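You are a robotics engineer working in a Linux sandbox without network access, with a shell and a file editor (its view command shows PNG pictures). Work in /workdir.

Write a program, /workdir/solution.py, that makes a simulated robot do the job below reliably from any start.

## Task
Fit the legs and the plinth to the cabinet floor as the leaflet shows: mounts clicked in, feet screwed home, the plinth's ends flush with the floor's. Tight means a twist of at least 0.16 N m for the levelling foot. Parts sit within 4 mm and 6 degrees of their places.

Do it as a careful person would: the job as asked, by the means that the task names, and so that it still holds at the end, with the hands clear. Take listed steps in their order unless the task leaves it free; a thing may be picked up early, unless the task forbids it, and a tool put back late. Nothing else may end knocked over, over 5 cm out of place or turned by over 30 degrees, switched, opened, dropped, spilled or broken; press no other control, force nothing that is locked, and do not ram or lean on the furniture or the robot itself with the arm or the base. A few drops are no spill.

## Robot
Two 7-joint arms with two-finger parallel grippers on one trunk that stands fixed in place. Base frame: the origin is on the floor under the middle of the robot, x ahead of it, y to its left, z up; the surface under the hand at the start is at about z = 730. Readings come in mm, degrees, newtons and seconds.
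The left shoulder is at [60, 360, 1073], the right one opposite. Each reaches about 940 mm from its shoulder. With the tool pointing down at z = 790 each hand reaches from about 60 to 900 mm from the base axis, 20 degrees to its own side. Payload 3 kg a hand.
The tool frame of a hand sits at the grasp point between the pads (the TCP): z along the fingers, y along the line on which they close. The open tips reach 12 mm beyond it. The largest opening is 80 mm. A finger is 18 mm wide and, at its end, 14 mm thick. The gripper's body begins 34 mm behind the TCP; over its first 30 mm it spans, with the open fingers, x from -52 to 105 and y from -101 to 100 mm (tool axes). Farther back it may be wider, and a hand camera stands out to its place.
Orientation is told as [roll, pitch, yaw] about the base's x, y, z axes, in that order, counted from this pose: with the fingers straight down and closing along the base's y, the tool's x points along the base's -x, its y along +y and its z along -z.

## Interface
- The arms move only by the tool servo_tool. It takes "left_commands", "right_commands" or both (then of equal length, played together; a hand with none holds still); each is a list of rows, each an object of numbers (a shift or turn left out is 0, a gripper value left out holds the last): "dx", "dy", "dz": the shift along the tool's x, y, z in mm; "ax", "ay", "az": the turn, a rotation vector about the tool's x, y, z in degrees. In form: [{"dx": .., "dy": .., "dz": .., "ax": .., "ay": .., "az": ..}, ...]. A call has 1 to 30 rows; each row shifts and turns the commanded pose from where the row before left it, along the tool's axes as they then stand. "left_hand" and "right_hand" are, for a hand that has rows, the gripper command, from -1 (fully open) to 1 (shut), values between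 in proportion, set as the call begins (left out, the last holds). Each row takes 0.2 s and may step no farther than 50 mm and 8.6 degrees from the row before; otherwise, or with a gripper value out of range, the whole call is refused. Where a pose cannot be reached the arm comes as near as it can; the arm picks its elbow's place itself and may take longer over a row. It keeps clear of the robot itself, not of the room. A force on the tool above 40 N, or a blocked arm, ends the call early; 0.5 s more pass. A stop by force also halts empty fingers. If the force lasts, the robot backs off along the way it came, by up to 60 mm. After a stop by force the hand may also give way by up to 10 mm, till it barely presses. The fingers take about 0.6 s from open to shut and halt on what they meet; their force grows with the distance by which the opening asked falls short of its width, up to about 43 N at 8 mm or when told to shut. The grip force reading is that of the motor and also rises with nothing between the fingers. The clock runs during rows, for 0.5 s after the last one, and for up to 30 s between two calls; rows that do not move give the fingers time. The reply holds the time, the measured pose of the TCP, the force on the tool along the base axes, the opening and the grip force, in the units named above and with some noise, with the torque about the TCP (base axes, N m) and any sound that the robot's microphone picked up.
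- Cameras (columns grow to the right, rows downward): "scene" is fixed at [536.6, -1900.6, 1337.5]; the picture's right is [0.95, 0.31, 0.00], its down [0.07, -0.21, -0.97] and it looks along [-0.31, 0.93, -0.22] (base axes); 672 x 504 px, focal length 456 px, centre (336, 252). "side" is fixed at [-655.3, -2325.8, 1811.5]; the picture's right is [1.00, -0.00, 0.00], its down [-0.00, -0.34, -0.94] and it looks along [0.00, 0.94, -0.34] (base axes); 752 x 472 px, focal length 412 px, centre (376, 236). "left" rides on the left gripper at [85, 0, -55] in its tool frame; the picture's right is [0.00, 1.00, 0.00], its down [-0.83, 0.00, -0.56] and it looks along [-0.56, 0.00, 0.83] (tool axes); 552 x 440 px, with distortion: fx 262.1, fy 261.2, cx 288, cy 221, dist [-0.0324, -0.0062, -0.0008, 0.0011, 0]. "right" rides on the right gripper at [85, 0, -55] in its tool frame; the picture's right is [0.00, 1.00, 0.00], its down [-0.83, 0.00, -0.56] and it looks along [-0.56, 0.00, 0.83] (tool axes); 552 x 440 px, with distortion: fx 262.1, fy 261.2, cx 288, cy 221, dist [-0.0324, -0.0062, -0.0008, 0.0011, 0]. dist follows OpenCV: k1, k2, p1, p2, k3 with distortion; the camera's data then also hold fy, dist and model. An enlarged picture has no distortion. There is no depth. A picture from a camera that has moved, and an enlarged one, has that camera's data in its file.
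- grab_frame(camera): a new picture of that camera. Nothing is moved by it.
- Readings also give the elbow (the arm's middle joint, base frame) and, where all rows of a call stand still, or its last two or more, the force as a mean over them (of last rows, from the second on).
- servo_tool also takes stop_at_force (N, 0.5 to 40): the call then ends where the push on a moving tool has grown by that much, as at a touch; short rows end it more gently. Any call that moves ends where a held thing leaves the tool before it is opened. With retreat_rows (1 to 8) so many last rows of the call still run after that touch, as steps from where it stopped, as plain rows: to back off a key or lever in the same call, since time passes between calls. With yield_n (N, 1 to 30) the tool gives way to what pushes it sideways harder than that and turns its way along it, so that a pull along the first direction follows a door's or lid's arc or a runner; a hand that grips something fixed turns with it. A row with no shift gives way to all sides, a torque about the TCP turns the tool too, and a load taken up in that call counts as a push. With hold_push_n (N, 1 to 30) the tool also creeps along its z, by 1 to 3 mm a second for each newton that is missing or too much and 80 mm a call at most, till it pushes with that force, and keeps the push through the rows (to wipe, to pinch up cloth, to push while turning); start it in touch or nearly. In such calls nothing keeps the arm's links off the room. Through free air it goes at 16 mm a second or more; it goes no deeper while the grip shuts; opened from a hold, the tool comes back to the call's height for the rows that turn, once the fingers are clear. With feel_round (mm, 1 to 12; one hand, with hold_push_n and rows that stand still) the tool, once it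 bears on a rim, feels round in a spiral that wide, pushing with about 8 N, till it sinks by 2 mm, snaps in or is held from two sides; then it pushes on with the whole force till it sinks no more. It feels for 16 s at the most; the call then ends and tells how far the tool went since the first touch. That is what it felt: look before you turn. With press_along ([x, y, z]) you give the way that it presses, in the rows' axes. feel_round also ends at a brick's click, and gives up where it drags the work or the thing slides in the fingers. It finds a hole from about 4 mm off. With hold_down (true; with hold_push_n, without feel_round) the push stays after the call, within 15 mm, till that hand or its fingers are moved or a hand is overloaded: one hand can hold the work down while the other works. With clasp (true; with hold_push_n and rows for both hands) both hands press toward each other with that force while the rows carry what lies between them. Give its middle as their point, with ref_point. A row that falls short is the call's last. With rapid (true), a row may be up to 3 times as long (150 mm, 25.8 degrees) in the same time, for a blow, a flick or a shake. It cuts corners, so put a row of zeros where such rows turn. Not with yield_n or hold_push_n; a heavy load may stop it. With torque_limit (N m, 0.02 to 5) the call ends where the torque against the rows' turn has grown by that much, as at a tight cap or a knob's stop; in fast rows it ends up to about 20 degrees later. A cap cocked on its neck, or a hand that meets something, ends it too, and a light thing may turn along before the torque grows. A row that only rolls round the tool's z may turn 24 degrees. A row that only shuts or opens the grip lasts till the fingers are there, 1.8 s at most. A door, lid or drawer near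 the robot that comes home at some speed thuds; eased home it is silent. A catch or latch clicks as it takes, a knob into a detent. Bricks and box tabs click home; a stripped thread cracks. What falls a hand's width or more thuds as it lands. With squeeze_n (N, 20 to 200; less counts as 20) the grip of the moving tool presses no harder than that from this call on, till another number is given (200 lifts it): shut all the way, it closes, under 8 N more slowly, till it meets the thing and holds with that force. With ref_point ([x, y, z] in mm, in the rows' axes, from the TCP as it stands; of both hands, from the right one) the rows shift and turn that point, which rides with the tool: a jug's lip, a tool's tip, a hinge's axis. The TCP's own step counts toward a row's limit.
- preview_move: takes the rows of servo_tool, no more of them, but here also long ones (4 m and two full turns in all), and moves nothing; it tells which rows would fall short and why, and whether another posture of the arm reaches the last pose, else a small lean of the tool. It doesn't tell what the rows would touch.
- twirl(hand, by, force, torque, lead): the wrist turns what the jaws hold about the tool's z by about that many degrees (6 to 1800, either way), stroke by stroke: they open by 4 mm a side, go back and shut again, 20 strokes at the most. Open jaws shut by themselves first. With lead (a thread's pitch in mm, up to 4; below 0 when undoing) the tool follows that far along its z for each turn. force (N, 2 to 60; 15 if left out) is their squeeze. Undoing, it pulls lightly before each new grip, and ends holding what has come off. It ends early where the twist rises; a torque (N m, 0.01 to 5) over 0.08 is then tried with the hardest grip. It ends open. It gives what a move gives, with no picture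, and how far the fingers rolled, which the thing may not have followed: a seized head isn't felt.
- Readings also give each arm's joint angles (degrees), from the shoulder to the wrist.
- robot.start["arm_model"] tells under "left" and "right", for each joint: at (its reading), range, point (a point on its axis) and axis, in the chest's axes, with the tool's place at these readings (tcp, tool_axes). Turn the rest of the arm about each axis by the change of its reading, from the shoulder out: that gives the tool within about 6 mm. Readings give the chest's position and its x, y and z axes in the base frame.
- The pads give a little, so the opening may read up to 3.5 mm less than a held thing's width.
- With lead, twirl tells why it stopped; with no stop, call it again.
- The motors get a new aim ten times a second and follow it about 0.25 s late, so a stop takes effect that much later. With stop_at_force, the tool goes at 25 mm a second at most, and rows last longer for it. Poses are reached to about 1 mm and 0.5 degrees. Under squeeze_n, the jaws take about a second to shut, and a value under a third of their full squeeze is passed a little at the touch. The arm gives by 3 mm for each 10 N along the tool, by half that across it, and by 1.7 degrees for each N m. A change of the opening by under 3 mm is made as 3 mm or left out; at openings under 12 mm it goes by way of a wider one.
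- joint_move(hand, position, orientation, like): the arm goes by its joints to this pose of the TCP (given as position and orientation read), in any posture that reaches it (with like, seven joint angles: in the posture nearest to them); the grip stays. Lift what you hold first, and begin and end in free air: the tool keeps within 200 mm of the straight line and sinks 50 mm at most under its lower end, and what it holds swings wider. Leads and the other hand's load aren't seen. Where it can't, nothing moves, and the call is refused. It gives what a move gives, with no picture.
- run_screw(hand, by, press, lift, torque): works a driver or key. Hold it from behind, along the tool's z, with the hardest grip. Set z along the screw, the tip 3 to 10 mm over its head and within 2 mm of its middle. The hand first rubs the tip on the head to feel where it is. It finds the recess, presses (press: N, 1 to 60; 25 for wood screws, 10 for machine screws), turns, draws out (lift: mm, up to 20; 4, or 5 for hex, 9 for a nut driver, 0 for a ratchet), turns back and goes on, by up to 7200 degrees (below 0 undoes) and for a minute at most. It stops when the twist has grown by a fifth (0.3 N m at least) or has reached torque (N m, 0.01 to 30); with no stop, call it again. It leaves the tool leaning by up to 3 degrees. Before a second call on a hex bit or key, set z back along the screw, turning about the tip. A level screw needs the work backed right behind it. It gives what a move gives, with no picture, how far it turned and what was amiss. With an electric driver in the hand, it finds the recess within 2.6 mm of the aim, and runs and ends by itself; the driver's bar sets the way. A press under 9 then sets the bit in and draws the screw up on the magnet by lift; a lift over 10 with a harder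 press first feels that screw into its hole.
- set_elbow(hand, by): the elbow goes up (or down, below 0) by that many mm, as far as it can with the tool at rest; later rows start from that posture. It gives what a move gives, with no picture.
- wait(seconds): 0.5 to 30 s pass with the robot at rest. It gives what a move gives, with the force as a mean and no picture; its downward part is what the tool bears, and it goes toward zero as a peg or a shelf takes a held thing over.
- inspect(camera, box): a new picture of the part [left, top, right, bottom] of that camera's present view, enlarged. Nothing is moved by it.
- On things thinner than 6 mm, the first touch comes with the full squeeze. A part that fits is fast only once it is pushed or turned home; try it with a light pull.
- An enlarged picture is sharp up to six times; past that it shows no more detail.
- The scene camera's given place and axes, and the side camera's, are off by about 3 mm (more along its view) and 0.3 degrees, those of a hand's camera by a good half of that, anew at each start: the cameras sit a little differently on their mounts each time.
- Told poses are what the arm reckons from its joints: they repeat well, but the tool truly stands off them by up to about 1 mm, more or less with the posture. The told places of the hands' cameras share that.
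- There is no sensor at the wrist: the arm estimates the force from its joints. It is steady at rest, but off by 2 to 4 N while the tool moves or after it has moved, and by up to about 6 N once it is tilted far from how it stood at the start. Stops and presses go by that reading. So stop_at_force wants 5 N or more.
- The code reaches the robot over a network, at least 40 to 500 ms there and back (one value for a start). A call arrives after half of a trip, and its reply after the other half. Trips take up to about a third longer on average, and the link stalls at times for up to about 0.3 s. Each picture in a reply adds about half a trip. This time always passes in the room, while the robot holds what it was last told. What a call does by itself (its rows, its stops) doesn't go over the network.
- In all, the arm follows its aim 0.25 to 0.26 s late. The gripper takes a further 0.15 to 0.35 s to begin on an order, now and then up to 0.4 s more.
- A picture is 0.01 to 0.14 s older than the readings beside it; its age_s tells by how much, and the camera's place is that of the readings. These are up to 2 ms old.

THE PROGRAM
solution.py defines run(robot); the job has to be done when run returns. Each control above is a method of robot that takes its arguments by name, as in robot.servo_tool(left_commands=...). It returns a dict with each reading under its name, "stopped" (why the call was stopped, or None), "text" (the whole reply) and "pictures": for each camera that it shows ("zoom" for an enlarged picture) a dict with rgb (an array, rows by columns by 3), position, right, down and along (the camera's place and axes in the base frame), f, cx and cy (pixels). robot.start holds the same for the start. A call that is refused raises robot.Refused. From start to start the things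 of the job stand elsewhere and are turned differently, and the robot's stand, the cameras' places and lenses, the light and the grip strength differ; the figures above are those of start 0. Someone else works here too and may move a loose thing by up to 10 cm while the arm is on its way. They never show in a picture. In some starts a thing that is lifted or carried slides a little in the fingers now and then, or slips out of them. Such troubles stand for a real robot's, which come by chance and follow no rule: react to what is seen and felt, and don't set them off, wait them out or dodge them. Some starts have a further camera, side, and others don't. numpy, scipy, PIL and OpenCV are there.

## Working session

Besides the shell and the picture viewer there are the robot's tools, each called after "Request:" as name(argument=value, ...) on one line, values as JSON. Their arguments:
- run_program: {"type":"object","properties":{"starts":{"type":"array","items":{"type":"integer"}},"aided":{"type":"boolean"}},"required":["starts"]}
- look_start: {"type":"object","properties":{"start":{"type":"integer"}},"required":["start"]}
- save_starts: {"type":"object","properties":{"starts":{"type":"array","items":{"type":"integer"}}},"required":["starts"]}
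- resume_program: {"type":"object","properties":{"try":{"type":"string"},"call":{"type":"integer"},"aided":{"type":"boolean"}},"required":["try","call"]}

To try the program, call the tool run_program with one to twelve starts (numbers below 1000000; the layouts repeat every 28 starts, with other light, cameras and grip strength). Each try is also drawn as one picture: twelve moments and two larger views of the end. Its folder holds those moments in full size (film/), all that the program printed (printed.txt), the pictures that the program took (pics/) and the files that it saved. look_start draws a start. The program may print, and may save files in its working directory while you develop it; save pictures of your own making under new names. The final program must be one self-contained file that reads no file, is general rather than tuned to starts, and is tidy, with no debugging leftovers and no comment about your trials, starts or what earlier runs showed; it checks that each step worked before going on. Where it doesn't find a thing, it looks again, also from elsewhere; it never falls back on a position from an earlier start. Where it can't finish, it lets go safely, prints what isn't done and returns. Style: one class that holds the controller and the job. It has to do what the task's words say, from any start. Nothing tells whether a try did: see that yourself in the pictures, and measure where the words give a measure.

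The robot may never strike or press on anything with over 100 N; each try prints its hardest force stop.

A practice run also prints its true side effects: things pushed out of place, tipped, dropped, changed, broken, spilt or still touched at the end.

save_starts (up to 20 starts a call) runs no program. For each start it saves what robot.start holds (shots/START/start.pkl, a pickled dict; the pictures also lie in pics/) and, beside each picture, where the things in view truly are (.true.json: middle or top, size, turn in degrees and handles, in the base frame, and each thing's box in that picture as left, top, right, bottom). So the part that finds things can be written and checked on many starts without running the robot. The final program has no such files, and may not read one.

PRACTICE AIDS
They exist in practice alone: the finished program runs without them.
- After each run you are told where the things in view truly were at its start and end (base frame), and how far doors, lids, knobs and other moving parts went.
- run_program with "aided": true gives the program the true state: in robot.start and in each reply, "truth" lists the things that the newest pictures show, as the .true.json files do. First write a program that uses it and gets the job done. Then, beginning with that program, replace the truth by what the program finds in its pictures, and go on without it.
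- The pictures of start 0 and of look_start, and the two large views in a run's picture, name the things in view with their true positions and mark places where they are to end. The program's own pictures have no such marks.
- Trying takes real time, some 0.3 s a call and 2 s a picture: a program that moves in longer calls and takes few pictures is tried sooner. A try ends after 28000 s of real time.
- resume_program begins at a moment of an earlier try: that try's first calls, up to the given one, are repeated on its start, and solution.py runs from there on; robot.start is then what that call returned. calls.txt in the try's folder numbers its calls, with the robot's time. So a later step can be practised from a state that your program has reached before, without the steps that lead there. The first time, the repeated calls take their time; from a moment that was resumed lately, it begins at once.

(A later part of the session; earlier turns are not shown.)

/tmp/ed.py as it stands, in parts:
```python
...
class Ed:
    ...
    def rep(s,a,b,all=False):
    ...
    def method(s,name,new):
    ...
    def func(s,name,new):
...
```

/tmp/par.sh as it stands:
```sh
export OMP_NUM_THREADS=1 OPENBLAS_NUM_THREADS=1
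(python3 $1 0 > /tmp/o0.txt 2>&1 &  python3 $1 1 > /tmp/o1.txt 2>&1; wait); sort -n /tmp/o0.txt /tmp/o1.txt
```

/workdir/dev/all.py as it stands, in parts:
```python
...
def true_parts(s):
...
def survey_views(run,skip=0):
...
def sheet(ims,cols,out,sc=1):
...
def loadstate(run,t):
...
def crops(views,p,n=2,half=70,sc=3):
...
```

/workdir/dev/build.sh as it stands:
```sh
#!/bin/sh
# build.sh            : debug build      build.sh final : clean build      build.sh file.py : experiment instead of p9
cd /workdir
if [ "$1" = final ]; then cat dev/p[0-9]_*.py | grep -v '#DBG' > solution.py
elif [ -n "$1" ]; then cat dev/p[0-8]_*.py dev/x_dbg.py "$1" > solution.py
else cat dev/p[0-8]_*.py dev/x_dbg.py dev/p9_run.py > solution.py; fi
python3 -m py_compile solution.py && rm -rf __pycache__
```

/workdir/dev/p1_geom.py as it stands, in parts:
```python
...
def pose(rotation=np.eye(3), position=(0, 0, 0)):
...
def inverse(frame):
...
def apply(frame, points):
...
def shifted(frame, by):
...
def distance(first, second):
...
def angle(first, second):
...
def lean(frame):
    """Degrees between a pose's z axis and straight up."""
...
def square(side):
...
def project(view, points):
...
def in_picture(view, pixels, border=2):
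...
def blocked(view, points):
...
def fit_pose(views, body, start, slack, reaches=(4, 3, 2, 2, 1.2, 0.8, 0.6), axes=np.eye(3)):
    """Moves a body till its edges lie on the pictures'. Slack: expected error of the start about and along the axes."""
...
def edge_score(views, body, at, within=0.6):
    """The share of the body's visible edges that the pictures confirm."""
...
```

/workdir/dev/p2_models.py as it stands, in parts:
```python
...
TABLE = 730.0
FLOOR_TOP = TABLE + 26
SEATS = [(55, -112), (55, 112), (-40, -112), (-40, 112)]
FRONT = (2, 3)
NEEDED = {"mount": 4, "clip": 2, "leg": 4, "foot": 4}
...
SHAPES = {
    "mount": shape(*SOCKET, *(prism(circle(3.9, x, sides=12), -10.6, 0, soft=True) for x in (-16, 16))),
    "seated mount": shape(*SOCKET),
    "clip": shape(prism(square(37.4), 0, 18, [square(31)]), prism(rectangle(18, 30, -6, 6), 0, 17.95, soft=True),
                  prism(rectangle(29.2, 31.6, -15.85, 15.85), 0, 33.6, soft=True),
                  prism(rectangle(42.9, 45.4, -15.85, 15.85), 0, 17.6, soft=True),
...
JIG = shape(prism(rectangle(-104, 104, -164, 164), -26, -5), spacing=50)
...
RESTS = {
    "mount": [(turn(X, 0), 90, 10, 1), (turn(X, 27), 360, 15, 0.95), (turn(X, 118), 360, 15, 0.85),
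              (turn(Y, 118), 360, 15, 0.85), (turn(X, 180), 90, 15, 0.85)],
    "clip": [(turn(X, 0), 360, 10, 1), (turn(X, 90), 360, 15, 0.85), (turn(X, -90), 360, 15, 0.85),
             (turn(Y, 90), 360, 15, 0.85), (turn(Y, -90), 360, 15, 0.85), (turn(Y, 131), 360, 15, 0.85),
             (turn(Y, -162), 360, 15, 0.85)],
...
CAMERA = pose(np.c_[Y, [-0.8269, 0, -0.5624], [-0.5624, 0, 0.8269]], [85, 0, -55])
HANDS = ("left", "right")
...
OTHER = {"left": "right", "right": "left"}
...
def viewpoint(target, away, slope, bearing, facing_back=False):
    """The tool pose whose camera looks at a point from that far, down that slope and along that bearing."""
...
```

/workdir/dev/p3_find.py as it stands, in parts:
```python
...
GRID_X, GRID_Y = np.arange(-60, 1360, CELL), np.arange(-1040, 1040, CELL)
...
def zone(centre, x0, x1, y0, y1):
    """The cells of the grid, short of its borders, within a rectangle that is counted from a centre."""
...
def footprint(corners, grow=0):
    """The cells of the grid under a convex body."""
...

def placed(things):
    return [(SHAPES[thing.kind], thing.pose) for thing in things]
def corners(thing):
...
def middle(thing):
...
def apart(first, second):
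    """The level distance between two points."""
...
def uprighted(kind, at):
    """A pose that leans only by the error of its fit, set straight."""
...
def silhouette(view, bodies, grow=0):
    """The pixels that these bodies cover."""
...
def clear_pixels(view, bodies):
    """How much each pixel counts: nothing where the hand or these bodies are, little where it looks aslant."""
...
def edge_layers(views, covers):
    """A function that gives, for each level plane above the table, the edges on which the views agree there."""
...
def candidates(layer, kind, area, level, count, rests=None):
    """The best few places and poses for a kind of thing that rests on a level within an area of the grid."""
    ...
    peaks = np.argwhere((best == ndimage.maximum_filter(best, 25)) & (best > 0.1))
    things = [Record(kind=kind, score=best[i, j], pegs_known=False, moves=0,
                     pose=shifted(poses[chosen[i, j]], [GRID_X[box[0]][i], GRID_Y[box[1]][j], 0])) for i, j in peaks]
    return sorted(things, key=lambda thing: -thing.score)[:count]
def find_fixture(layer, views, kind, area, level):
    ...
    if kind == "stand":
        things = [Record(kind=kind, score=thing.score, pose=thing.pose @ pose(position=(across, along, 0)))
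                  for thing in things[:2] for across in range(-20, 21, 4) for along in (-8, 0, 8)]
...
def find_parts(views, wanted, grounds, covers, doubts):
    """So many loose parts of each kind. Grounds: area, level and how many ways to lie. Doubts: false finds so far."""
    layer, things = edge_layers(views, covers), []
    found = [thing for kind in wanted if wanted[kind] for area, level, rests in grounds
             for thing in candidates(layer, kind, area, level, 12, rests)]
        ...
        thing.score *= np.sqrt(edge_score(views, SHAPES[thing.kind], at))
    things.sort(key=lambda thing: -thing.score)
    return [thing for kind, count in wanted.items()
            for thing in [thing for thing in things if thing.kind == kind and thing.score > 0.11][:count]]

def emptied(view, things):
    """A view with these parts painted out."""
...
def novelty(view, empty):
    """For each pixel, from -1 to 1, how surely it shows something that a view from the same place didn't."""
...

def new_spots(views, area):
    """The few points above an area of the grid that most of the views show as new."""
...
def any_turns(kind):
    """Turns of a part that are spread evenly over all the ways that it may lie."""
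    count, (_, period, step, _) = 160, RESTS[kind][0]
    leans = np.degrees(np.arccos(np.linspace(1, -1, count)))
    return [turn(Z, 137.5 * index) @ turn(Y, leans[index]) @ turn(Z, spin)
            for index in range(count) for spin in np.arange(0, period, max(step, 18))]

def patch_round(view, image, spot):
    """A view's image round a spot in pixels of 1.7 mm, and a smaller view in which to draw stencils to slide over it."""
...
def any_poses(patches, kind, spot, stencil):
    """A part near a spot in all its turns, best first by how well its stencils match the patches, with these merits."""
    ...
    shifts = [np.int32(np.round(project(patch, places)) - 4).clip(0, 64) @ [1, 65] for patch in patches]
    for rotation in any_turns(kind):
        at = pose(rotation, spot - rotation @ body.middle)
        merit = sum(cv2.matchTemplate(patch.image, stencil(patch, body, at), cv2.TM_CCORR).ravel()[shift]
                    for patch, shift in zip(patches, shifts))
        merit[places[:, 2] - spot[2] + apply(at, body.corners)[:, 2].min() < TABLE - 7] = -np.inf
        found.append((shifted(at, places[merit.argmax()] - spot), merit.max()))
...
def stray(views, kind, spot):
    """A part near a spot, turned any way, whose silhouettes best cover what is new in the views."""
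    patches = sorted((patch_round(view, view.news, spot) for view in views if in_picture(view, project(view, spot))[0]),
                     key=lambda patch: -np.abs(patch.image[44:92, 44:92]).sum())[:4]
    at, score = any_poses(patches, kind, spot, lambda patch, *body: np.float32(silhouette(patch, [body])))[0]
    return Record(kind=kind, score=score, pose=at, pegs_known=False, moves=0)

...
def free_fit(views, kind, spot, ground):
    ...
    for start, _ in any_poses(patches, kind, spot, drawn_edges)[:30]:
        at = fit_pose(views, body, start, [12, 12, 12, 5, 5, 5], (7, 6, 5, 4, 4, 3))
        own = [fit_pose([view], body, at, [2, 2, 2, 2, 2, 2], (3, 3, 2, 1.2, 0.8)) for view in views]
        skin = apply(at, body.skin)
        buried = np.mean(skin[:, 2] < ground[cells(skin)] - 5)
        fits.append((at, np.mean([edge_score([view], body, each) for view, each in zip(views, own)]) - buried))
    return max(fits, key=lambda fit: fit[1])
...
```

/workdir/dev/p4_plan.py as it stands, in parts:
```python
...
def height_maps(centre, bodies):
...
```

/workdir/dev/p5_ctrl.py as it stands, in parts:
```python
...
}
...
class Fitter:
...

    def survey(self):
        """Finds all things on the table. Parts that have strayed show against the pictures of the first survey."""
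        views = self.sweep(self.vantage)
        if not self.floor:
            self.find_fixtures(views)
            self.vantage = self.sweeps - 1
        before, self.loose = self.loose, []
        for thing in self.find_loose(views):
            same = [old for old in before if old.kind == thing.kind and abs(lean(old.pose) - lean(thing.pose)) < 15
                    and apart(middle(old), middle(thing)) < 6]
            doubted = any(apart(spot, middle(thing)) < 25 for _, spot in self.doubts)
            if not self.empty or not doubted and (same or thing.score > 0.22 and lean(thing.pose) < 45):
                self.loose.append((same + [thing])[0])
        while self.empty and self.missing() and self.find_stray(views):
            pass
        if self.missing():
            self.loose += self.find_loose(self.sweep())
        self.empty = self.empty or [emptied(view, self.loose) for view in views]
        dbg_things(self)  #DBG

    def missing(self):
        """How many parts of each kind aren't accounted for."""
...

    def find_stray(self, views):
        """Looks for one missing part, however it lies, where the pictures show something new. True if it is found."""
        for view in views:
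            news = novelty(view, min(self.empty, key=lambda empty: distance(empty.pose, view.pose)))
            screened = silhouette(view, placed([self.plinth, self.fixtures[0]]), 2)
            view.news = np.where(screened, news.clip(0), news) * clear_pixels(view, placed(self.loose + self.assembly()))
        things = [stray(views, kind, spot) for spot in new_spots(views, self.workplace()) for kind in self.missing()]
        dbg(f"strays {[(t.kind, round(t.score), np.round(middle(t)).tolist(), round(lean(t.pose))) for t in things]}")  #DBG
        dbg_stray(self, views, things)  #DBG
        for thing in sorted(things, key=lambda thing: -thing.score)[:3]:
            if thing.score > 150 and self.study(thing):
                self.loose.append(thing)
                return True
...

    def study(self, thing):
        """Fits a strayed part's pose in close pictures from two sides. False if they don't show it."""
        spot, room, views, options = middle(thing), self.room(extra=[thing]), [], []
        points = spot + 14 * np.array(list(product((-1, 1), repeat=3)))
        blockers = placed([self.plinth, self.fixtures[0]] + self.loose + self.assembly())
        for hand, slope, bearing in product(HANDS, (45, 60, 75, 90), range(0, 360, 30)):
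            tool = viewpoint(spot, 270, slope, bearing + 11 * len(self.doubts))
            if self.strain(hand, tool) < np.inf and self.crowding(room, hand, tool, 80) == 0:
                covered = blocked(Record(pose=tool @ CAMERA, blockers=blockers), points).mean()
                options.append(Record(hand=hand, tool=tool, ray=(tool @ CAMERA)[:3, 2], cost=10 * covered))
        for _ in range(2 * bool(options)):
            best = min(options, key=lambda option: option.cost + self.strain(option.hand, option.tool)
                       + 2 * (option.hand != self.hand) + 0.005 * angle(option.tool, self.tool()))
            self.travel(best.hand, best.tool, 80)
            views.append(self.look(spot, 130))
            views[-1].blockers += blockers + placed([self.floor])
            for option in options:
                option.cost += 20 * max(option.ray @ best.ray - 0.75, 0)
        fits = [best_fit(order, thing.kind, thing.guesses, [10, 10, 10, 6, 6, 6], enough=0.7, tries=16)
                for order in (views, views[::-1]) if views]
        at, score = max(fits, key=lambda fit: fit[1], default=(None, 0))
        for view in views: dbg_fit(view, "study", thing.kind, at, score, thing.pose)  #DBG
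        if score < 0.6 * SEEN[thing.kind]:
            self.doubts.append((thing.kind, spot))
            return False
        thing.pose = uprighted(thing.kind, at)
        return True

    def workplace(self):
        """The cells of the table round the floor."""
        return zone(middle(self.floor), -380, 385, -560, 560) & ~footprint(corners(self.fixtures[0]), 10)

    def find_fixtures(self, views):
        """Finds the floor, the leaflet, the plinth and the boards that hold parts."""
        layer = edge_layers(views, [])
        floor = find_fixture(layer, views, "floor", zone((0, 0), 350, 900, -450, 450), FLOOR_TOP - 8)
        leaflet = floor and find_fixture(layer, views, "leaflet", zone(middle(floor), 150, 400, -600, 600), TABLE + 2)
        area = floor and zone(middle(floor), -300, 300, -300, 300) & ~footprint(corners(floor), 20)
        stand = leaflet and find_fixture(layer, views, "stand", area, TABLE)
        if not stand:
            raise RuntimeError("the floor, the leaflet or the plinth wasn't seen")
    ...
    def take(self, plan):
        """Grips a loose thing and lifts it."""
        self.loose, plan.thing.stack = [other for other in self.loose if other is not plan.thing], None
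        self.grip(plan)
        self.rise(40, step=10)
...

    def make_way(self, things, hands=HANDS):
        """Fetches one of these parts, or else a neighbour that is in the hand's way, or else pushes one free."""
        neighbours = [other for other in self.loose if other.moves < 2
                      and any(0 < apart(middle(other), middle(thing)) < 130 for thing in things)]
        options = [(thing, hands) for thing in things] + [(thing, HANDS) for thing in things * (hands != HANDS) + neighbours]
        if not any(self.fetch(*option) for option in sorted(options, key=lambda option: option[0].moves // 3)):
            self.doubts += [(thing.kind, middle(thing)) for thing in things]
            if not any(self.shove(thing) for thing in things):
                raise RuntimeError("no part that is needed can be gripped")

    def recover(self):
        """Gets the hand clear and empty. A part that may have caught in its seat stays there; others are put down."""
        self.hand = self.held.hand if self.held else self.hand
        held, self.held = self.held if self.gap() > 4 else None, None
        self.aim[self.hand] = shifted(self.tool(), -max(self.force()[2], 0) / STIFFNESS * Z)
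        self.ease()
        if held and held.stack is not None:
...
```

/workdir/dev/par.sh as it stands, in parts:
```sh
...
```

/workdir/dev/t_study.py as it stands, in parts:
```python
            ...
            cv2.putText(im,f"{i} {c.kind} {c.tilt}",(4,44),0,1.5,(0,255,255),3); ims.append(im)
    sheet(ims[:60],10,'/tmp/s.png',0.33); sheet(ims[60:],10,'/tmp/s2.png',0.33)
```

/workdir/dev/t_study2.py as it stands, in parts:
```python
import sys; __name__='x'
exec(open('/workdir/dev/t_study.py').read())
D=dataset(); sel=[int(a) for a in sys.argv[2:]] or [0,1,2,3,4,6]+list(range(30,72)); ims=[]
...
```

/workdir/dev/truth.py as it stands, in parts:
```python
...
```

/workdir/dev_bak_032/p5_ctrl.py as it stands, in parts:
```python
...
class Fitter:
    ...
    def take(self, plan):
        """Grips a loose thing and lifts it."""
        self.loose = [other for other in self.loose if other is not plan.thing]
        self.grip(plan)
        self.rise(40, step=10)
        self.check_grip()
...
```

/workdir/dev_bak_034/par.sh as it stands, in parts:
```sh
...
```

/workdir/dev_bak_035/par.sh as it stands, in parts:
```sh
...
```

```bash
cd /workdir; cat > /tmp/ed1.py <<'EOF'
import sys; sys.path.insert(0,'/workdir/dev')
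from ed import Ed
e=Ed('p3_find.py')
e.rep("for spin in np.arange(0, period, max(step, 18))]","for spin in np.arange(0, period, 360 if kind == \"foot\" else 22.5)]")
e.rep("count, (_, period, step, _) = 160, RESTS[kind][0]","count, period = 200, RESTS[kind][0][1]")
e.rep('''    for rotation in any_turns(kind):
        at = pose(rotation, spot - rotation @ body.middle)
        merit = sum(cv2.matchTemplate(patch.image, stencil(patch, body, at), cv2.TM_CCORR).ravel()[shift]
                    for patch, shift in zip(patches, shifts))
''','''    likely = np.exp(-np.square((places - spot) / 70).sum(1))
    for rotation in any_turns(kind):
        at = pose(rotation, spot - rotation @ body.middle)
        merit = likely * sum(cv2.matchTemplate(patch.image, stencil(patch, body, at), cv2.TM_CCORR).ravel()[shift]
                             for patch, shift in zip(patches, shifts))
''')
e.rep('''        at = fit_pose(views, body, start, [12, 12, 12, 5, 5, 5], (7, 6, 5, 4, 4, 3))
        own = [fit_pose([view], body, at, [2, 2, 2, 2, 2, 2], (3, 3, 2, 1.2, 0.8)) for view in views]
''','''        at = fit_pose(views, body, start, [15, 15, 15, 5, 5, 5], (7, 6, 5, 4, 4, 3, 3))
        own = [fit_pose([view], body, at, [4, 4, 4, 2, 2, 2], (3, 3, 2, 2, 1.2, 0.8)) for view in views]
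''')
e.rep('''        fits.append((at, np.mean([edge_score([view], body, each) for view, each in zip(views, own)]) - buried))''',
'''        covered = np.mean([blocked(view, skin) for view in views])
        score = np.mean([edge_score([view], body, each) for view, each in zip(views, own)])
        fits.append((at, score - buried - 0.4 * covered ** 2))''')
EOF
python3 /tmp/ed1.py; sh /tmp/par.sh dev/t_study2.py | paste - - -
```

```text
0 mount 25 25 0.79  8s 	1 mount 118 117 0.81  8s 	2 mount 180 177 0.79  7s 
3 foot 0 4 0.76  4s 	4 foot None 39 0.27 None 4s BAD	6 foot 0 4 0.76  4s 
30 mount 25 25 0.87  7s 	31 mount 25 25 0.87  8s 	32 clip 0 1 0.76  19s 
33 leg 90 89 0.85  8s 	34 leg 90 89 0.88  8s 	35 foot 180 179 0.73  4s 
36 leg 1 1 0.80  8s 	37 leg 90 94 0.68 [22.0, -2.0, -1.0] 8s BAD	38 leg 90 90 0.90  8s 
39 leg 90 90 0.83  8s 	40 leg 90 88 0.74  8s 	41 leg 90 93 0.90  8s 
42 foot 180 176 0.69  4s 	43 leg 90 87 0.74  8s 	44 foot 39 40 0.73  4s 
45 leg 90 93 0.88  8s 	46 foot 39 38 0.62  3s 	47 leg None 126 0.44 None 8s BAD
48 leg 90 96 0.60 [1.0, -3.0, -0.0] 8s BAD	49 leg 90 91 0.63  8s 	50 leg 90 93 0.66  8s 
51 leg 90 89 0.66  8s 	52 mount 180 179 0.91  7s 	53 mount 71 71 0.60  7s 
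54 mount 25 21 0.86  8s 	55 mount 25 27 0.76  7s 	56 clip 0 1 0.71  19s 
57 leg 0 0 0.77  8s 	58 leg 0 1 0.72  8s 	59 leg 0 1 0.72  8s 
60 mount None 179 0.86 None 7s BAD	61 mount None 179 0.87 None 7s BAD	62 mount 118 117 0.59  7s 
63 mount 25 25 0.86  7s 	64 mount 60 89 0.31 [16.0, -13.0, 90.0] 7s BAD	65 mount 180 180 0.94  7s 
66 leg 90 91 0.68  8s 	67 leg 59 59 0.86  7s 	68 leg 61 64 0.82  8s 
69 leg 63 63 0.81  8s 	70 mount None 91 0.36 None 7s BAD	71 mount None 50 0.32 None 7s BAD
```

```bash
cd /workdir; cat > /tmp/ed1.py <<'EOF'
import sys; sys.path.insert(0,'/workdir/dev')
from ed import Ed
e=Ed('p3_find.py')
e.rep('''def placed(things):''','''def sighted(kind, at, score):
    """A thing as it is first seen."""
    return Record(kind=kind, pose=at, score=score, pegs_known=False, studied=False, moves=0)


def placed(things):''')
e.rep('''    things = [Record(kind=kind, score=best[i, j], pegs_known=False, moves=0,
                     pose=shifted(poses[chosen[i, j]], [GRID_X[box[0]][i], GRID_Y[box[1]][j], 0])) for i, j in peaks]''',
'''    things = [sighted(kind, shifted(poses[chosen[i, j]], [GRID_X[box[0]][i], GRID_Y[box[1]][j], 0]), best[i, j])
              for i, j in peaks]''')
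e.rep('''things = [Record(kind=kind, score=thing.score, pose=thing.pose @ pose(position=(across, along, 0)))''',
'''things = [sighted(kind, thing.pose @ pose(position=(across, along, 0)), thing.score)''')
e.rep('''    at, score = any_poses(patches, kind, spot, lambda patch, *body: np.float32(silhouette(patch, [body])))[0]
    return Record(kind=kind, score=score, pose=at, pegs_known=False, moves=0)''',
'''    return sighted(kind, *any_poses(patches, kind, spot, lambda patch, *body: np.float32(silhouette(patch, [body])))[0])''')
e.rep('''    patches = sorted((patch_round(view, view.news, spot) for view in views if in_picture(view, project(view, spot))[0]),
                     key=lambda patch: -np.abs(patch.image[44:92, 44:92]).sum())[:4]''',
'''    patches = sorted((patch_round(view, view.news, spot) for view in views),
                     key=lambda patch: -np.abs(patch.image[44:92, 44:92]).sum())[:4]''')
e.rep('''"""So many loose parts of each kind. Grounds: area, level and how many ways to lie. Doubts: false finds so far."""''',
'''"""What may be the wanted parts, likeliest first. Grounds: area, level and how many ways to lie. Doubts: false finds."""''')
e.rep('''    things.sort(key=lambda thing: -thing.score)
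    return [thing for kind, count in wanted.items()
            for thing in [thing for thing in things if thing.kind == kind and thing.score > 0.11][:count]]''',
'''    return sorted((thing for thing in things if thing.score > 0.07), key=lambda thing: -thing.score)''')
e.rep("for kind in wanted if wanted[kind] for area","for kind in wanted for area")
e.rep('''def new_spots(views, area):''','''def shows_as_new(views, thing):
    """Whether the views show something new over most of a part's silhouette."""
    news = np.concatenate([view.news[silhouette(view, placed([thing])) > 0] for view in views])
    return news.sum() > 0.3 * np.abs(news).sum() + 50


def new_spots(views, area):''')

e=Ed('p5_ctrl.py')
e.method('survey','''    def survey(self):
        """Finds all things on the table. Parts that have strayed show against the pictures of the first survey."""
        views = self.sweep(self.vantage)
        if not self.floor:
            self.find_fixtures(views)
            self.vantage = self.sweeps - 1
        before, self.loose = self.loose, []
        if self.empty:
            self.mark_news(views)
            self.loose = [thing for thing in before if thing.studied and shows_as_new(views, thing)]
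        unsure = self.find_loose(views, before)
        while self.empty and self.missing() and self.find_stray(views):
            pass
        self.confirm(unsure)
        if self.missing():
            self.confirm(self.find_loose(self.sweep(), before))
        self.empty = self.empty or [emptied(view, self.loose) for view in views]
        dbg_things(self)  #DBG
        for thing in self.loose[:]:
            self.adopt(thing)
''')
e.method('find_loose','''    def find_loose(self, views, before):
        """Notes the missing parts that plainly lie on the table, a board or the floor, and returns the unsure finds."""
        bare = zone(middle(self.floor), -75, 75, -135, 135)
        for thing in self.assembly():
            bare &= ~footprint(corners(thing), 8)
        grounds = [(self.workplace() & ~footprint(corners(self.floor), 18), TABLE + 1, None), (bare, FLOOR_TOP, None)]
        for board in self.fixtures[1:]:
            under = footprint(corners(board))
            grounds += [(under, TABLE + 7, 1), (under, corners(board)[:, 2].max(), None)]
        covers, unsure = placed([self.plinth, self.fixtures[0]] + self.assembly() + self.loose), []
        for thing in find_parts(views, self.missing(), grounds, covers, self.doubts):
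            same = [old for old in before if old.kind == thing.kind and abs(lean(old.pose) - lean(thing.pose)) < 15
                    and apart(middle(old), middle(thing)) < 6]
            plain = same or thing.score > (0.22 if self.empty else 0.17) and lean(thing.pose) < 45
            if not plain or any(apart(spot, middle(thing)) < 25 for _, spot in self.doubts):
                unsure.append(thing)
            elif self.lacks(thing):
                self.loose.append((same + [thing])[0])
        return unsure

    def lacks(self, thing):
        """Whether a part of this kind is missing and none is known at its place."""
        return thing.kind in self.missing() and all(
            np.linalg.norm(middle(thing) - middle(other)) > 17 for other in self.loose + self.assembly())

    def confirm(self, things):
        """Studies the likeliest of these finds for as long as parts are missing."""
        for thing in islice(filter(self.lacks, things), sum(self.missing().values()) + 1):
            if self.study(thing) and self.lacks(thing):
                self.loose.append(thing)

    def mark_news(self, views):
        """Marks what the views show as new, apart from the parts that are accounted for."""
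        for view in views:
            news = novelty(view, min(self.empty, key=lambda empty: distance(empty.pose, view.pose)))
            screened = silhouette(view, placed([self.plinth, self.fixtures[0]]), 2)
            view.news = np.where(screened, news.clip(0), news) * clear_pixels(view, placed(self.loose + self.assembly()))
''')
e.method('find_stray','''    def find_stray(self, views):
        """Looks for one missing part, however it lies, where the pictures show something new. True if it is found."""
        self.mark_news(views)
        things = [stray(views, kind, spot) for spot in new_spots(views, self.workplace()) for kind in self.missing()]
        dbg(f"strays {[(t.kind, round(t.score), np.round(middle(t)).tolist(), round(lean(t.pose))) for t in things]}")  #DBG
        dbg_stray(self, views, things)  #DBG
        for thing in sorted(things, key=lambda thing: -thing.score)[:3]:
            if thing.score > 150 and self.study(thing) and self.lacks(thing):
                self.loose.append(thing)
                return True
        return False
''')
e.method('study','''    def study(self, thing):
        """Fits a part's pose, whatever it is, in close pictures from two sides, or four. False if they don't show it."""
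        spot, room, options, best = middle(thing), self.room(extra=[thing]), [], (None, 0)
        points = spot + 14 * np.array(list(product((-1, 1), repeat=3)))
        blockers = placed(other for other in [self.plinth, self.fixtures[0]] + self.loose + self.assembly() if other is not thing)
        ground = height_maps(middle(self.floor), [(JIG, self.floor.pose), *placed([self.floor])])[0]
        for hand, slope, bearing in product(HANDS, (45, 60, 75, 90), range(0, 360, 30)):
            tool = viewpoint(spot, 270, slope, bearing + 11 * len(self.doubts))
            if self.strain(hand, tool) < np.inf and self.crowding(room, hand, tool, 80) == 0:
                covered = blocked(Record(pose=tool @ CAMERA, blockers=blockers), points).mean()
                options.append(Record(hand=hand, tool=tool, ray=(tool @ CAMERA)[:3, 2], cost=10 * covered))
        for _ in range(2):
            views = list(islice(self.close_views(options, spot, blockers + placed([self.floor])), 2))
            if len(views) == 2:
                best = max(best, free_fit(views, thing.kind, spot, ground), key=lambda fit: fit[1])
                for view in views: dbg_fit(view, "study", thing.kind, best[0] if best[1] else thing.pose, best[1], thing.pose)  #DBG
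            if not 0.4 < best[1] < 0.7:
                break
            spot = apply(best[0], SHAPES[thing.kind].middle) if best[1] > 0.52 else spot
        if best[1] < 0.52:
            self.doubts.append((thing.kind, middle(thing)))
            return False
        thing.pose, thing.studied, thing.pegs_known = uprighted(thing.kind, best[0]), True, False
        return True

    def close_views(self, options, spot, blockers):
        """Pictures of a spot from the cheapest of these viewpoints, each from another side."""
        for _ in range(4 * bool(options)):
            best = min(options, key=lambda option: option.cost + self.strain(option.hand, option.tool)
                       + 2 * (option.hand != self.hand) + 0.005 * angle(option.tool, self.tool()))
            if self.work_with(best.hand) and self.go_over(best.tool, 80):
                for option in options:
                    option.cost += 20 * max(option.ray @ best.ray - 0.75, 0)
                view = self.look(spot, 130)
                view.blockers += blockers
                yield view

    def adopt(self, thing):
        """Takes a clip or foot that has fallen onto its seat for fitted. It may have caught there and mustn't be pulled."""
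        for seat in {"clip": FRONT, "foot": range(len(SEATS))}.get(thing.kind, ()):
            stack, home = self.fitted[seat], self.homes(thing.kind, seat)[0]
            on_seat = apart(home[:3, 3], thing.pose[:3, 3]) < 7 and abs(home[2, 3] + 12 - thing.pose[2, 3]) < 18
            right_way = lean(thing.pose) < 12 and (thing.kind == "foot" or angle(home, thing.pose) < 20)
            plan = on_seat and right_way and list(stack)[-1:] == [FITS[thing.kind].on] and self.plan(thing, [], 16)
            if plan:
                thing.grip, thing.hand, thing.width = inverse(plan.tool) @ thing.pose, plan.hand, plan.width
                thing.pose, thing.stack, stack[thing.kind] = home, stack, thing
                thing.fast, thing.seen, thing.tries = thing.kind == "clip", False, 0
                self.loose = [other for other in self.loose if other is not thing]
''')
e.method('travel','''    def work_with(self, hand):
        """Parks the other hand and makes this one the working one. False if the other can't get out of the way."""
        self.hand = OTHER[hand]
        parked = distance(self.aim[self.hand], PARKED[self.hand]) < 30 or self.go_over(PARKED[self.hand], 80)
        self.hand = hand if parked else self.hand
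        return parked

    def travel(self, hand, goal, opening=None):
        if not (self.work_with(hand) and self.go_over(goal, opening)):
            raise RuntimeError("no free way for the hand")
''')
e.rep("return zone(middle(self.floor), -380, 385, -560, 560) & ~footprint(corners(self.fixtures[0]), 10)","return zone(middle(self.floor), -470, 385, -560, 560) & ~footprint(corners(self.fixtures[0]), 10)")
e.method('make_way','''    def make_way(self, things, hands=HANDS):
        """Fetches one of these parts, or else a neighbour that is in the hand's way, or else pushes one free."""
        neighbours = [other for other in self.loose if other.moves < 2
                      and any(0 < apart(middle(other), middle(thing)) < 130 for thing in things)]
        options = [(thing, hands) for thing in things] + [(thing, HANDS) for thing in things * (hands != HANDS) + neighbours]
        if any(self.fetch(*option) for option in sorted(options, key=lambda option: option[0].moves // 3)):
            return
        unstudied = [thing for thing in things if not thing.studied]
        if unstudied and not self.study(unstudied[0]):
            raise RuntimeError(f"a {unstudied[0].kind} isn't where it was")
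        if not unstudied and not any(self.shove(thing) for thing in things):
            self.doubts += [(thing.kind, middle(thing)) for thing in things]
            for thing in things:
                thing.studied = False
            raise RuntimeError("no part that is needed can be gripped")
''')
e.rep('''        self.loose, plan.thing.stack = [other for other in self.loose if other is not plan.thing], None
''','''        self.loose = [other for other in self.loose if other is not plan.thing]
        plan.thing.stack, plan.thing.studied = None, False
''')
EOF
python3 /tmp/ed1.py; grep -c thud runs/03[24]_*/log.txt | sed 's/runs.//;s/.log.txt//' | tr '\n' ' '; for d in runs/03[24]_*; do grep -B40 thud $d/log.txt | grep -E "pick|thud" | grep -B1 thud | grep pick | awk '{print $1 $2, $3, $4}' | tr '\n' ';' ; echo " $d"; done | grep -v "^ runs"
```

```text
032_start0:1 032_start1:0 032_start12:0 032_start14:0 032_start15:0 032_start19:0 032_start2:1 032_start21:0 032_start25:1 032_start3:0 032_start5:0 032_start9:0 034_start0:0 034_start10:0 034_start12:1 034_start14:0 034_start2:1 034_start3:0 034_start4:0 034_start6:1 034_start7:2 034_start8:1 [42s] pick mount; runs/032_start0
[409s] pick clip; runs/032_start2
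[552s] pick clip; runs/032_start25
[770s] pick foot; runs/034_start12
[183s] pick mount; runs/034_start2
[561s] pick leg; runs/034_start6
[49s] pick mount;[480s] pick mount; runs/034_start7
[140s] pick mount; runs/034_start8
```

```bash
cd /workdir; python3 -m pyflakes --version 2>&1 | head -1; cat > /tmp/c.py <<'EOF'
exec(open('/workdir/dev/all.py').read())
for run in ('035_start8','035_start26','035_start11'):
    f=loadstate(run,0); V=survey_views(run)
    for t in f.loose: t.studied=False
    f.sweep=lambda v=None: V
    def st(t): print('  study',t.kind,middle(t).round(),round(t.score,2),round(lean(t.pose))); return False
    f.study=st; t0=time.time(); f.survey(); print(run,f.missing(),[round(float(t.score),2) for t in f.loose],round(time.time()-t0))
    if run[-1]=='6':
        for t in f.loose: t.studied=True
        n=len(f.loose); f.mark_news(V); f.survey(); print(n,len(f.loose),f.missing(),sum(t.studied for t in f.loose))
EOF
python3 /tmp/c.py
```

```text
python3.13: No module named pyflakes
  study mount [216.  43. 748.] 0.19 179
  study mount [ 216. -150.  748.] 0.18 179
  study mount [216.  43. 748.] 0.19 179
  study mount [ 216. -150.  748.] 0.18 179
035_start8 {'mount': 1} [0.34, 0.34, 0.34, 0.3, 0.28, 0.26, 0.24, 0.22, 0.22, 0.22, 0.21, 0.2, 0.18] 32
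035_start26 {} [0.56, 0.5, 0.41, 0.41, 0.32, 0.31, 0.3, 0.28, 0.26, 0.26, 0.25, 0.22, 0.2, 0.18] 25
14 14 {} 14
035_start11 {} [0.52, 0.44, 0.41, 0.36, 0.36, 0.32, 0.31, 0.3, 0.26, 0.26, 0.25, 0.24, 0.22, 0.2] 23
```

```bash
cd /workdir; cat > /tmp/ed1.py <<'EOF'
import sys; sys.path.insert(0,'/workdir/dev')
from ed import Ed
e=Ed('p5_ctrl.py')
e.method('workplace','''    def workplace(self, front=380):
        """The cells of the table round the floor; its edge lies a little farther to the front."""
        return zone(middle(self.floor), -front, 385, -560, 560) & ~footprint(corners(self.fixtures[0]), 10)
''')
e.rep("new_spots(views, self.workplace())","new_spots(views, self.workplace(460))")
EOF
python3 /tmp/ed1.py; cat > /tmp/c.py <<'EOF'
exec(open('/workdir/dev/all.py').read())
run='035_start8'
f=loadstate(run,60); V=survey_views(run)
print([(t.kind,t.centre,t.tilt) for t in true_parts(8) if t.kind=='mount'])
layer=edge_layers(V,placed([f.plinth,f.fixtures[0]]))
for kind in NEEDED:
  for t in candidates(layer,kind,zone((574,299),-20,20,-20,20),TABLE+1,3):
    at=fit_pose(V,SHAPES[kind],t.pose,[1,1,8,3,3,1],(5,4,3,3)); e=edge_score(V,SHAPES[kind],at)
    print(kind,round(t.score,2),middle(t).round(),round(lean(t.pose)),round(e,2),round(t.score*e**.5,2))
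L=candidates(layer,'mount',f.workplace()&~footprint(corners(f.floor),18),TABLE+1,14); print([(round(float(t.score),2),middle(t).round()[:2].tolist()) for t in L])
sheet(crops(V,(574,299,747),4,40,4),4,'/tmp/s.png')
EOF
python3 /tmp/c.py
```

```text
[('mount', array([574., 299., 747.]), 0), ('mount', array([725., 533., 747.]), 0), ('mount', array([768., 333., 754.]), 0)]Traceback (most recent call last):
  File "/tmp/c.py", line 5, in <module>
    layer=edge_layers(V,placed([f.plinth,f.fixtures[0]]))
                                         ~~~~~~~~~~^^^
IndexError: list index out of range
```

View /tmp/s.png

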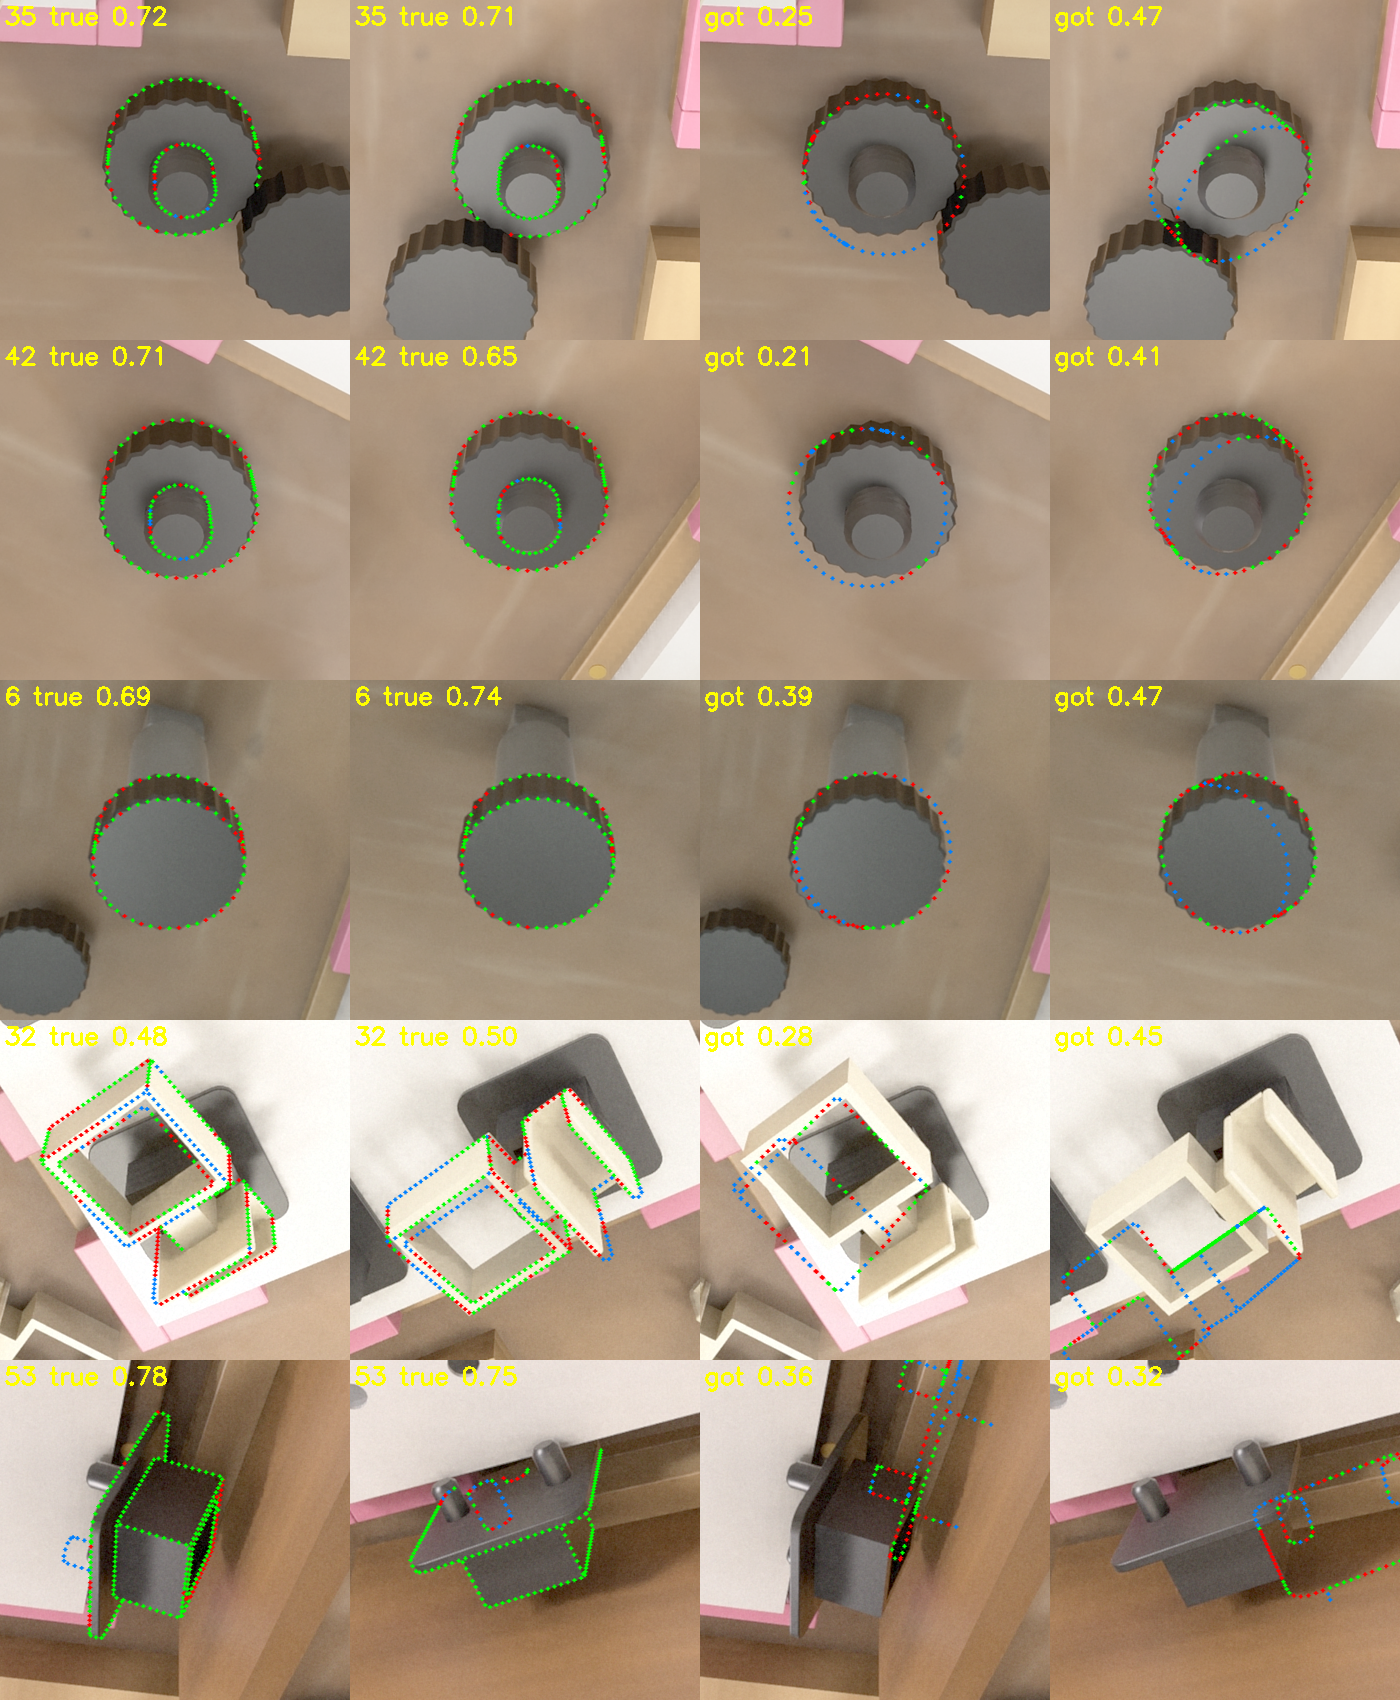

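```bash
cd /workdir; sed -i 's/loadstate(run,60)/loadstate(run,130)/' /tmp/c.py; python3 /tmp/c.py
```

```text
[('mount', array([574., 299., 747.]), 0), ('mount', array([725., 533., 747.]), 0), ('mount', array([768., 333., 754.]), 0)]
mount 0.24 [572. 298. 748.] 0 0.39 0.15
clip 0.17 [584. 284. 748.] 0 0.27 0.09
leg 0.14 [568. 304. 746.] 90 0.28 0.08
foot 0.26 [576. 302. 748.] 39 0.24 0.13
[(0.5, [768.0, 332.0]), (0.31, [726.0, 528.0]), (0.29, [370.0, 294.0]), (0.25, [438.0, 326.0]), (0.24, [572.0, 298.0]), (0.2, [556.0, 494.0]), (0.19, [432.0, 132.0]), (0.18, [886.0, 40.0]), (0.18, [762.0, -226.0]), (0.18, [672.0, 306.0]), (0.18, [766.0, 102.0]), (0.18, [880.0, -110.0]), (0.18, [770.0, 184.0]), (0.17, [768.0, -126.0])]
```

```bash
cd /workdir; cat > /tmp/ed1.py <<'EOF'
import sys; sys.path.insert(0,'/workdir/dev')
from ed import Ed
e=Ed('p3_find.py')
e.func('find_parts','''def thinned(things, rivals):
    """The things, best first, that have no more than so many better ones at their place."""
    kept = []
    for thing in sorted(things, key=lambda thing: -thing.score):
        if sum(apart(middle(thing), middle(other)) < 34 for other in kept) <= rivals:
            kept.append(thing)
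    return kept


def find_parts(views, wanted, grounds, covers, doubts):
    """What may be the wanted parts, likeliest first. Grounds: area, level and how many ways to lie. Doubts: false finds."""
    layer = edge_layers(views, covers)
    found = [thing for kind in wanted for area, level, rests in grounds
             for thing in candidates(layer, kind, area, level, 12, rests)]
    for thing in found:
        thing.score *= 0.8 ** sum(kind == thing.kind and apart(spot, middle(thing)) < 15 for kind, spot in doubts)
    things = thinned(found, 1)[:2 * sum(wanted.values()) + 14]
    for thing in things:
        at = fit_pose(views, SHAPES[thing.kind], thing.pose, [1, 1, 8, 3, 3, 1], (5, 4, 3, 3))
        thing.pose = uprighted(thing.kind, at)
        thing.score *= np.sqrt(edge_score(views, SHAPES[thing.kind], at))
    return [thing for thing in thinned(things, 0) if thing.score > 0.07]
''')
EOF
python3 /tmp/ed1.py; cat > /tmp/c.py <<'EOF'
exec(open('/workdir/dev/all.py').read())
runs=['035_start8','034_start8','032_start1','032_start25','032_start5','034_start6','035_start11','035_start23']
for run in runs[int(sys.argv[1])::2]:
    f=loadstate(run,0); V=survey_views(run)
    f.sweep=lambda v=None: V
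    def st(t): print(run,'  study',t.kind,middle(t).round(),round(t.score,2),round(lean(t.pose))); t.pose=t.pose; return True
    f.study=st; t0=time.time(); f.survey(); T=true_parts(int(run.split('start')[1]))
    print(run,f.missing(),round(min(float(t.score) for t in f.loose),2),'unmatched',[(t.kind,t.centre) for t in T if t.kind!='plinth' and not any(x.kind==t.kind and apart(middle(x),t.centre)<12 for x in f.loose)],round(time.time()-t0))
EOF
sh /tmp/par.sh /tmp/c.py; dev/build.sh dev/e_drop.py
```

```text
                                ~~~~~~~~^^
                                ~~~~~~~~^^
    f.study=st; t0=time.time(); f.survey(); T=true_parts(int(run.split('start')[1]))
    f.study=st; t0=time.time(); f.survey(); T=true_parts(int(run.split('start')[1]))
  File "/tmp/c.py", line 7, in <module>
  File "/tmp/c.py", line 7, in <module>
  File "src", line 1108, in survey
  File "src", line 1108, in survey
AttributeError: 'Fitter' object has no attribute 'vantage'
AttributeError: 'Fitter' object has no attribute 'vantage'
Traceback (most recent call last):
Traceback (most recent call last):
035_start8   study mount [572. 298. 747.] 0.15 0
035_start8 {} 0.15 unmatched [] 24
```

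```bash
cd /workdir; sed -i "s/f=loadstate(run,0)/f=loadstate('035_start8',0)/" /tmp/c.py; sh /tmp/par.sh /tmp/c.py
```

```text
032_start1 {} 0.19 unmatched [] 25
032_start25 {} 0.17 unmatched [] 25
032_start5 {} 0.2 unmatched [] 24
034_start6 {} 0.18 unmatched [] 25
034_start8   study mount [673. 306. 749.] 0.09 0
034_start8 {} 0.09 unmatched [('mount', array([574., 299., 747.]))] 26
035_start11 {} 0.2 unmatched [] 25
035_start23 {} 0.23 unmatched [] 25
035_start8   study mount [572. 298. 747.] 0.15 0
035_start8 {} 0.15 unmatched [] 25
```

```bash
cd /workdir; grep -m1 -A1 "floor \[" runs/034_start8/log.txt | tail -1 | grep -o 'mount.*'; cat > /tmp/c.py <<'EOF'
exec(open('/workdir/dev/all.py').read())
run='034_start8'
f=loadstate('035_start8',130); V=survey_views(run)
layer=edge_layers(V,placed([f.plinth,f.fixtures[0]]))
for kind in NEEDED:
  for t in candidates(layer,kind,zone((574,299),-20,20,-20,20),TABLE+1,3):
    at=fit_pose(V,SHAPES[kind],t.pose,[1,1,8,3,3,1],(5,4,3,3)); e=edge_score(V,SHAPES[kind],at)
    print(kind,round(t.score,2),middle(t).round(),round(lean(t.pose)),round(e,2),round(t.score*e**.5,2))
sheet(crops(V,(574,299,747),4,40,4),4,'/tmp/s.png')
EOF
python3 /tmp/c.py
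```

```text
mount(768,332,749;0.36) mount(726,529,747;0.20) mount(371,294,747;0.17)
mount 0.23 [570. 306. 749.] 27 0.31 0.13
clip 0.16 [558. 296. 748.] 0 0.29 0.09
clip 0.16 [588. 302. 748.] 0 0.27 0.09
leg 0.14 [564. 302. 746.] 90 0.21 0.06
foot 0.25 [568. 298. 748.] 39 0.29 0.14
```

View /tmp/s.png

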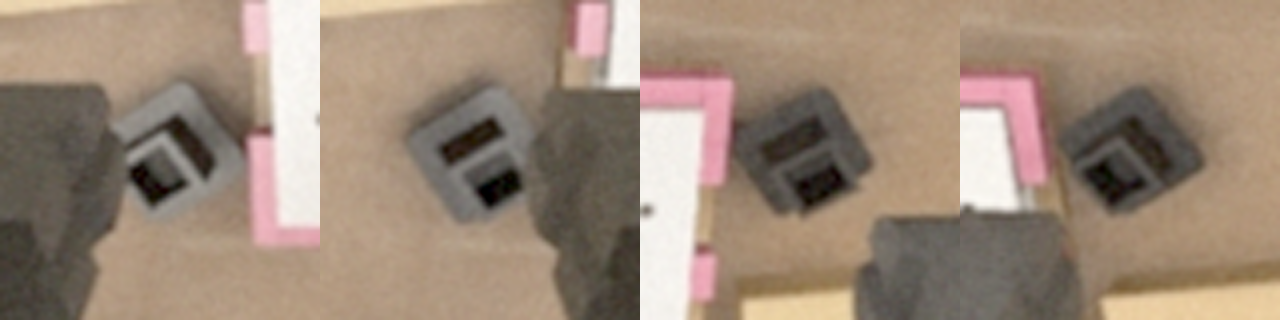

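```bash
cd /workdir; cat > /tmp/ed1.py <<'EOF'
import sys; sys.path.insert(0,'/workdir/dev')
from ed import Ed
e=Ed('p3_find.py')
e.rep('''    return [thing for thing in thinned(things, 0) if thing.score > 0.07]''','''    winners = thinned(things, 0)
    for thing in things:
        thing.score = thing.score if any(thing is winner for winner in winners) else min(0.85 * thing.score, 0.16)
    return [thing for thing in thinned(things, 1) if thing.score > 0.07]''')
e=Ed('p5_ctrl.py')
e.rep("sum(self.missing().values()) + 1):","sum(self.missing().values()) + 2):")
e.rep('''        """Studies the likeliest of these finds for as long as parts are missing."""
        for thing in islice(filter(self.lacks, things), sum(self.missing().values()) + 2):''','''        """Studies the likeliest of these finds for as long as parts are missing."""
        things = (thing for thing in things if self.lacks(thing, 30))
        for thing in islice(things, sum(self.missing().values()) + 2):''')
e.rep('''    def lacks(self, thing):
        """Whether a part of this kind is missing and none is known at its place."""
        return thing.kind in self.missing() and all(
            np.linalg.norm(middle(thing) - middle(other)) > 17 for other in self.loose + self.assembly())''','''    def lacks(self, thing, clear=17):
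        """Whether a part of this kind is missing and no known part is nearer to this one than that."""
        return thing.kind in self.missing() and all(
            np.linalg.norm(middle(thing) - middle(other)) > clear for other in self.loose + self.assembly())''')
EOF
python3 /tmp/ed1.py; dev/build.sh dev/e_drop.py; cp -r dev dev_bak_044
```

```text
(no output)
```

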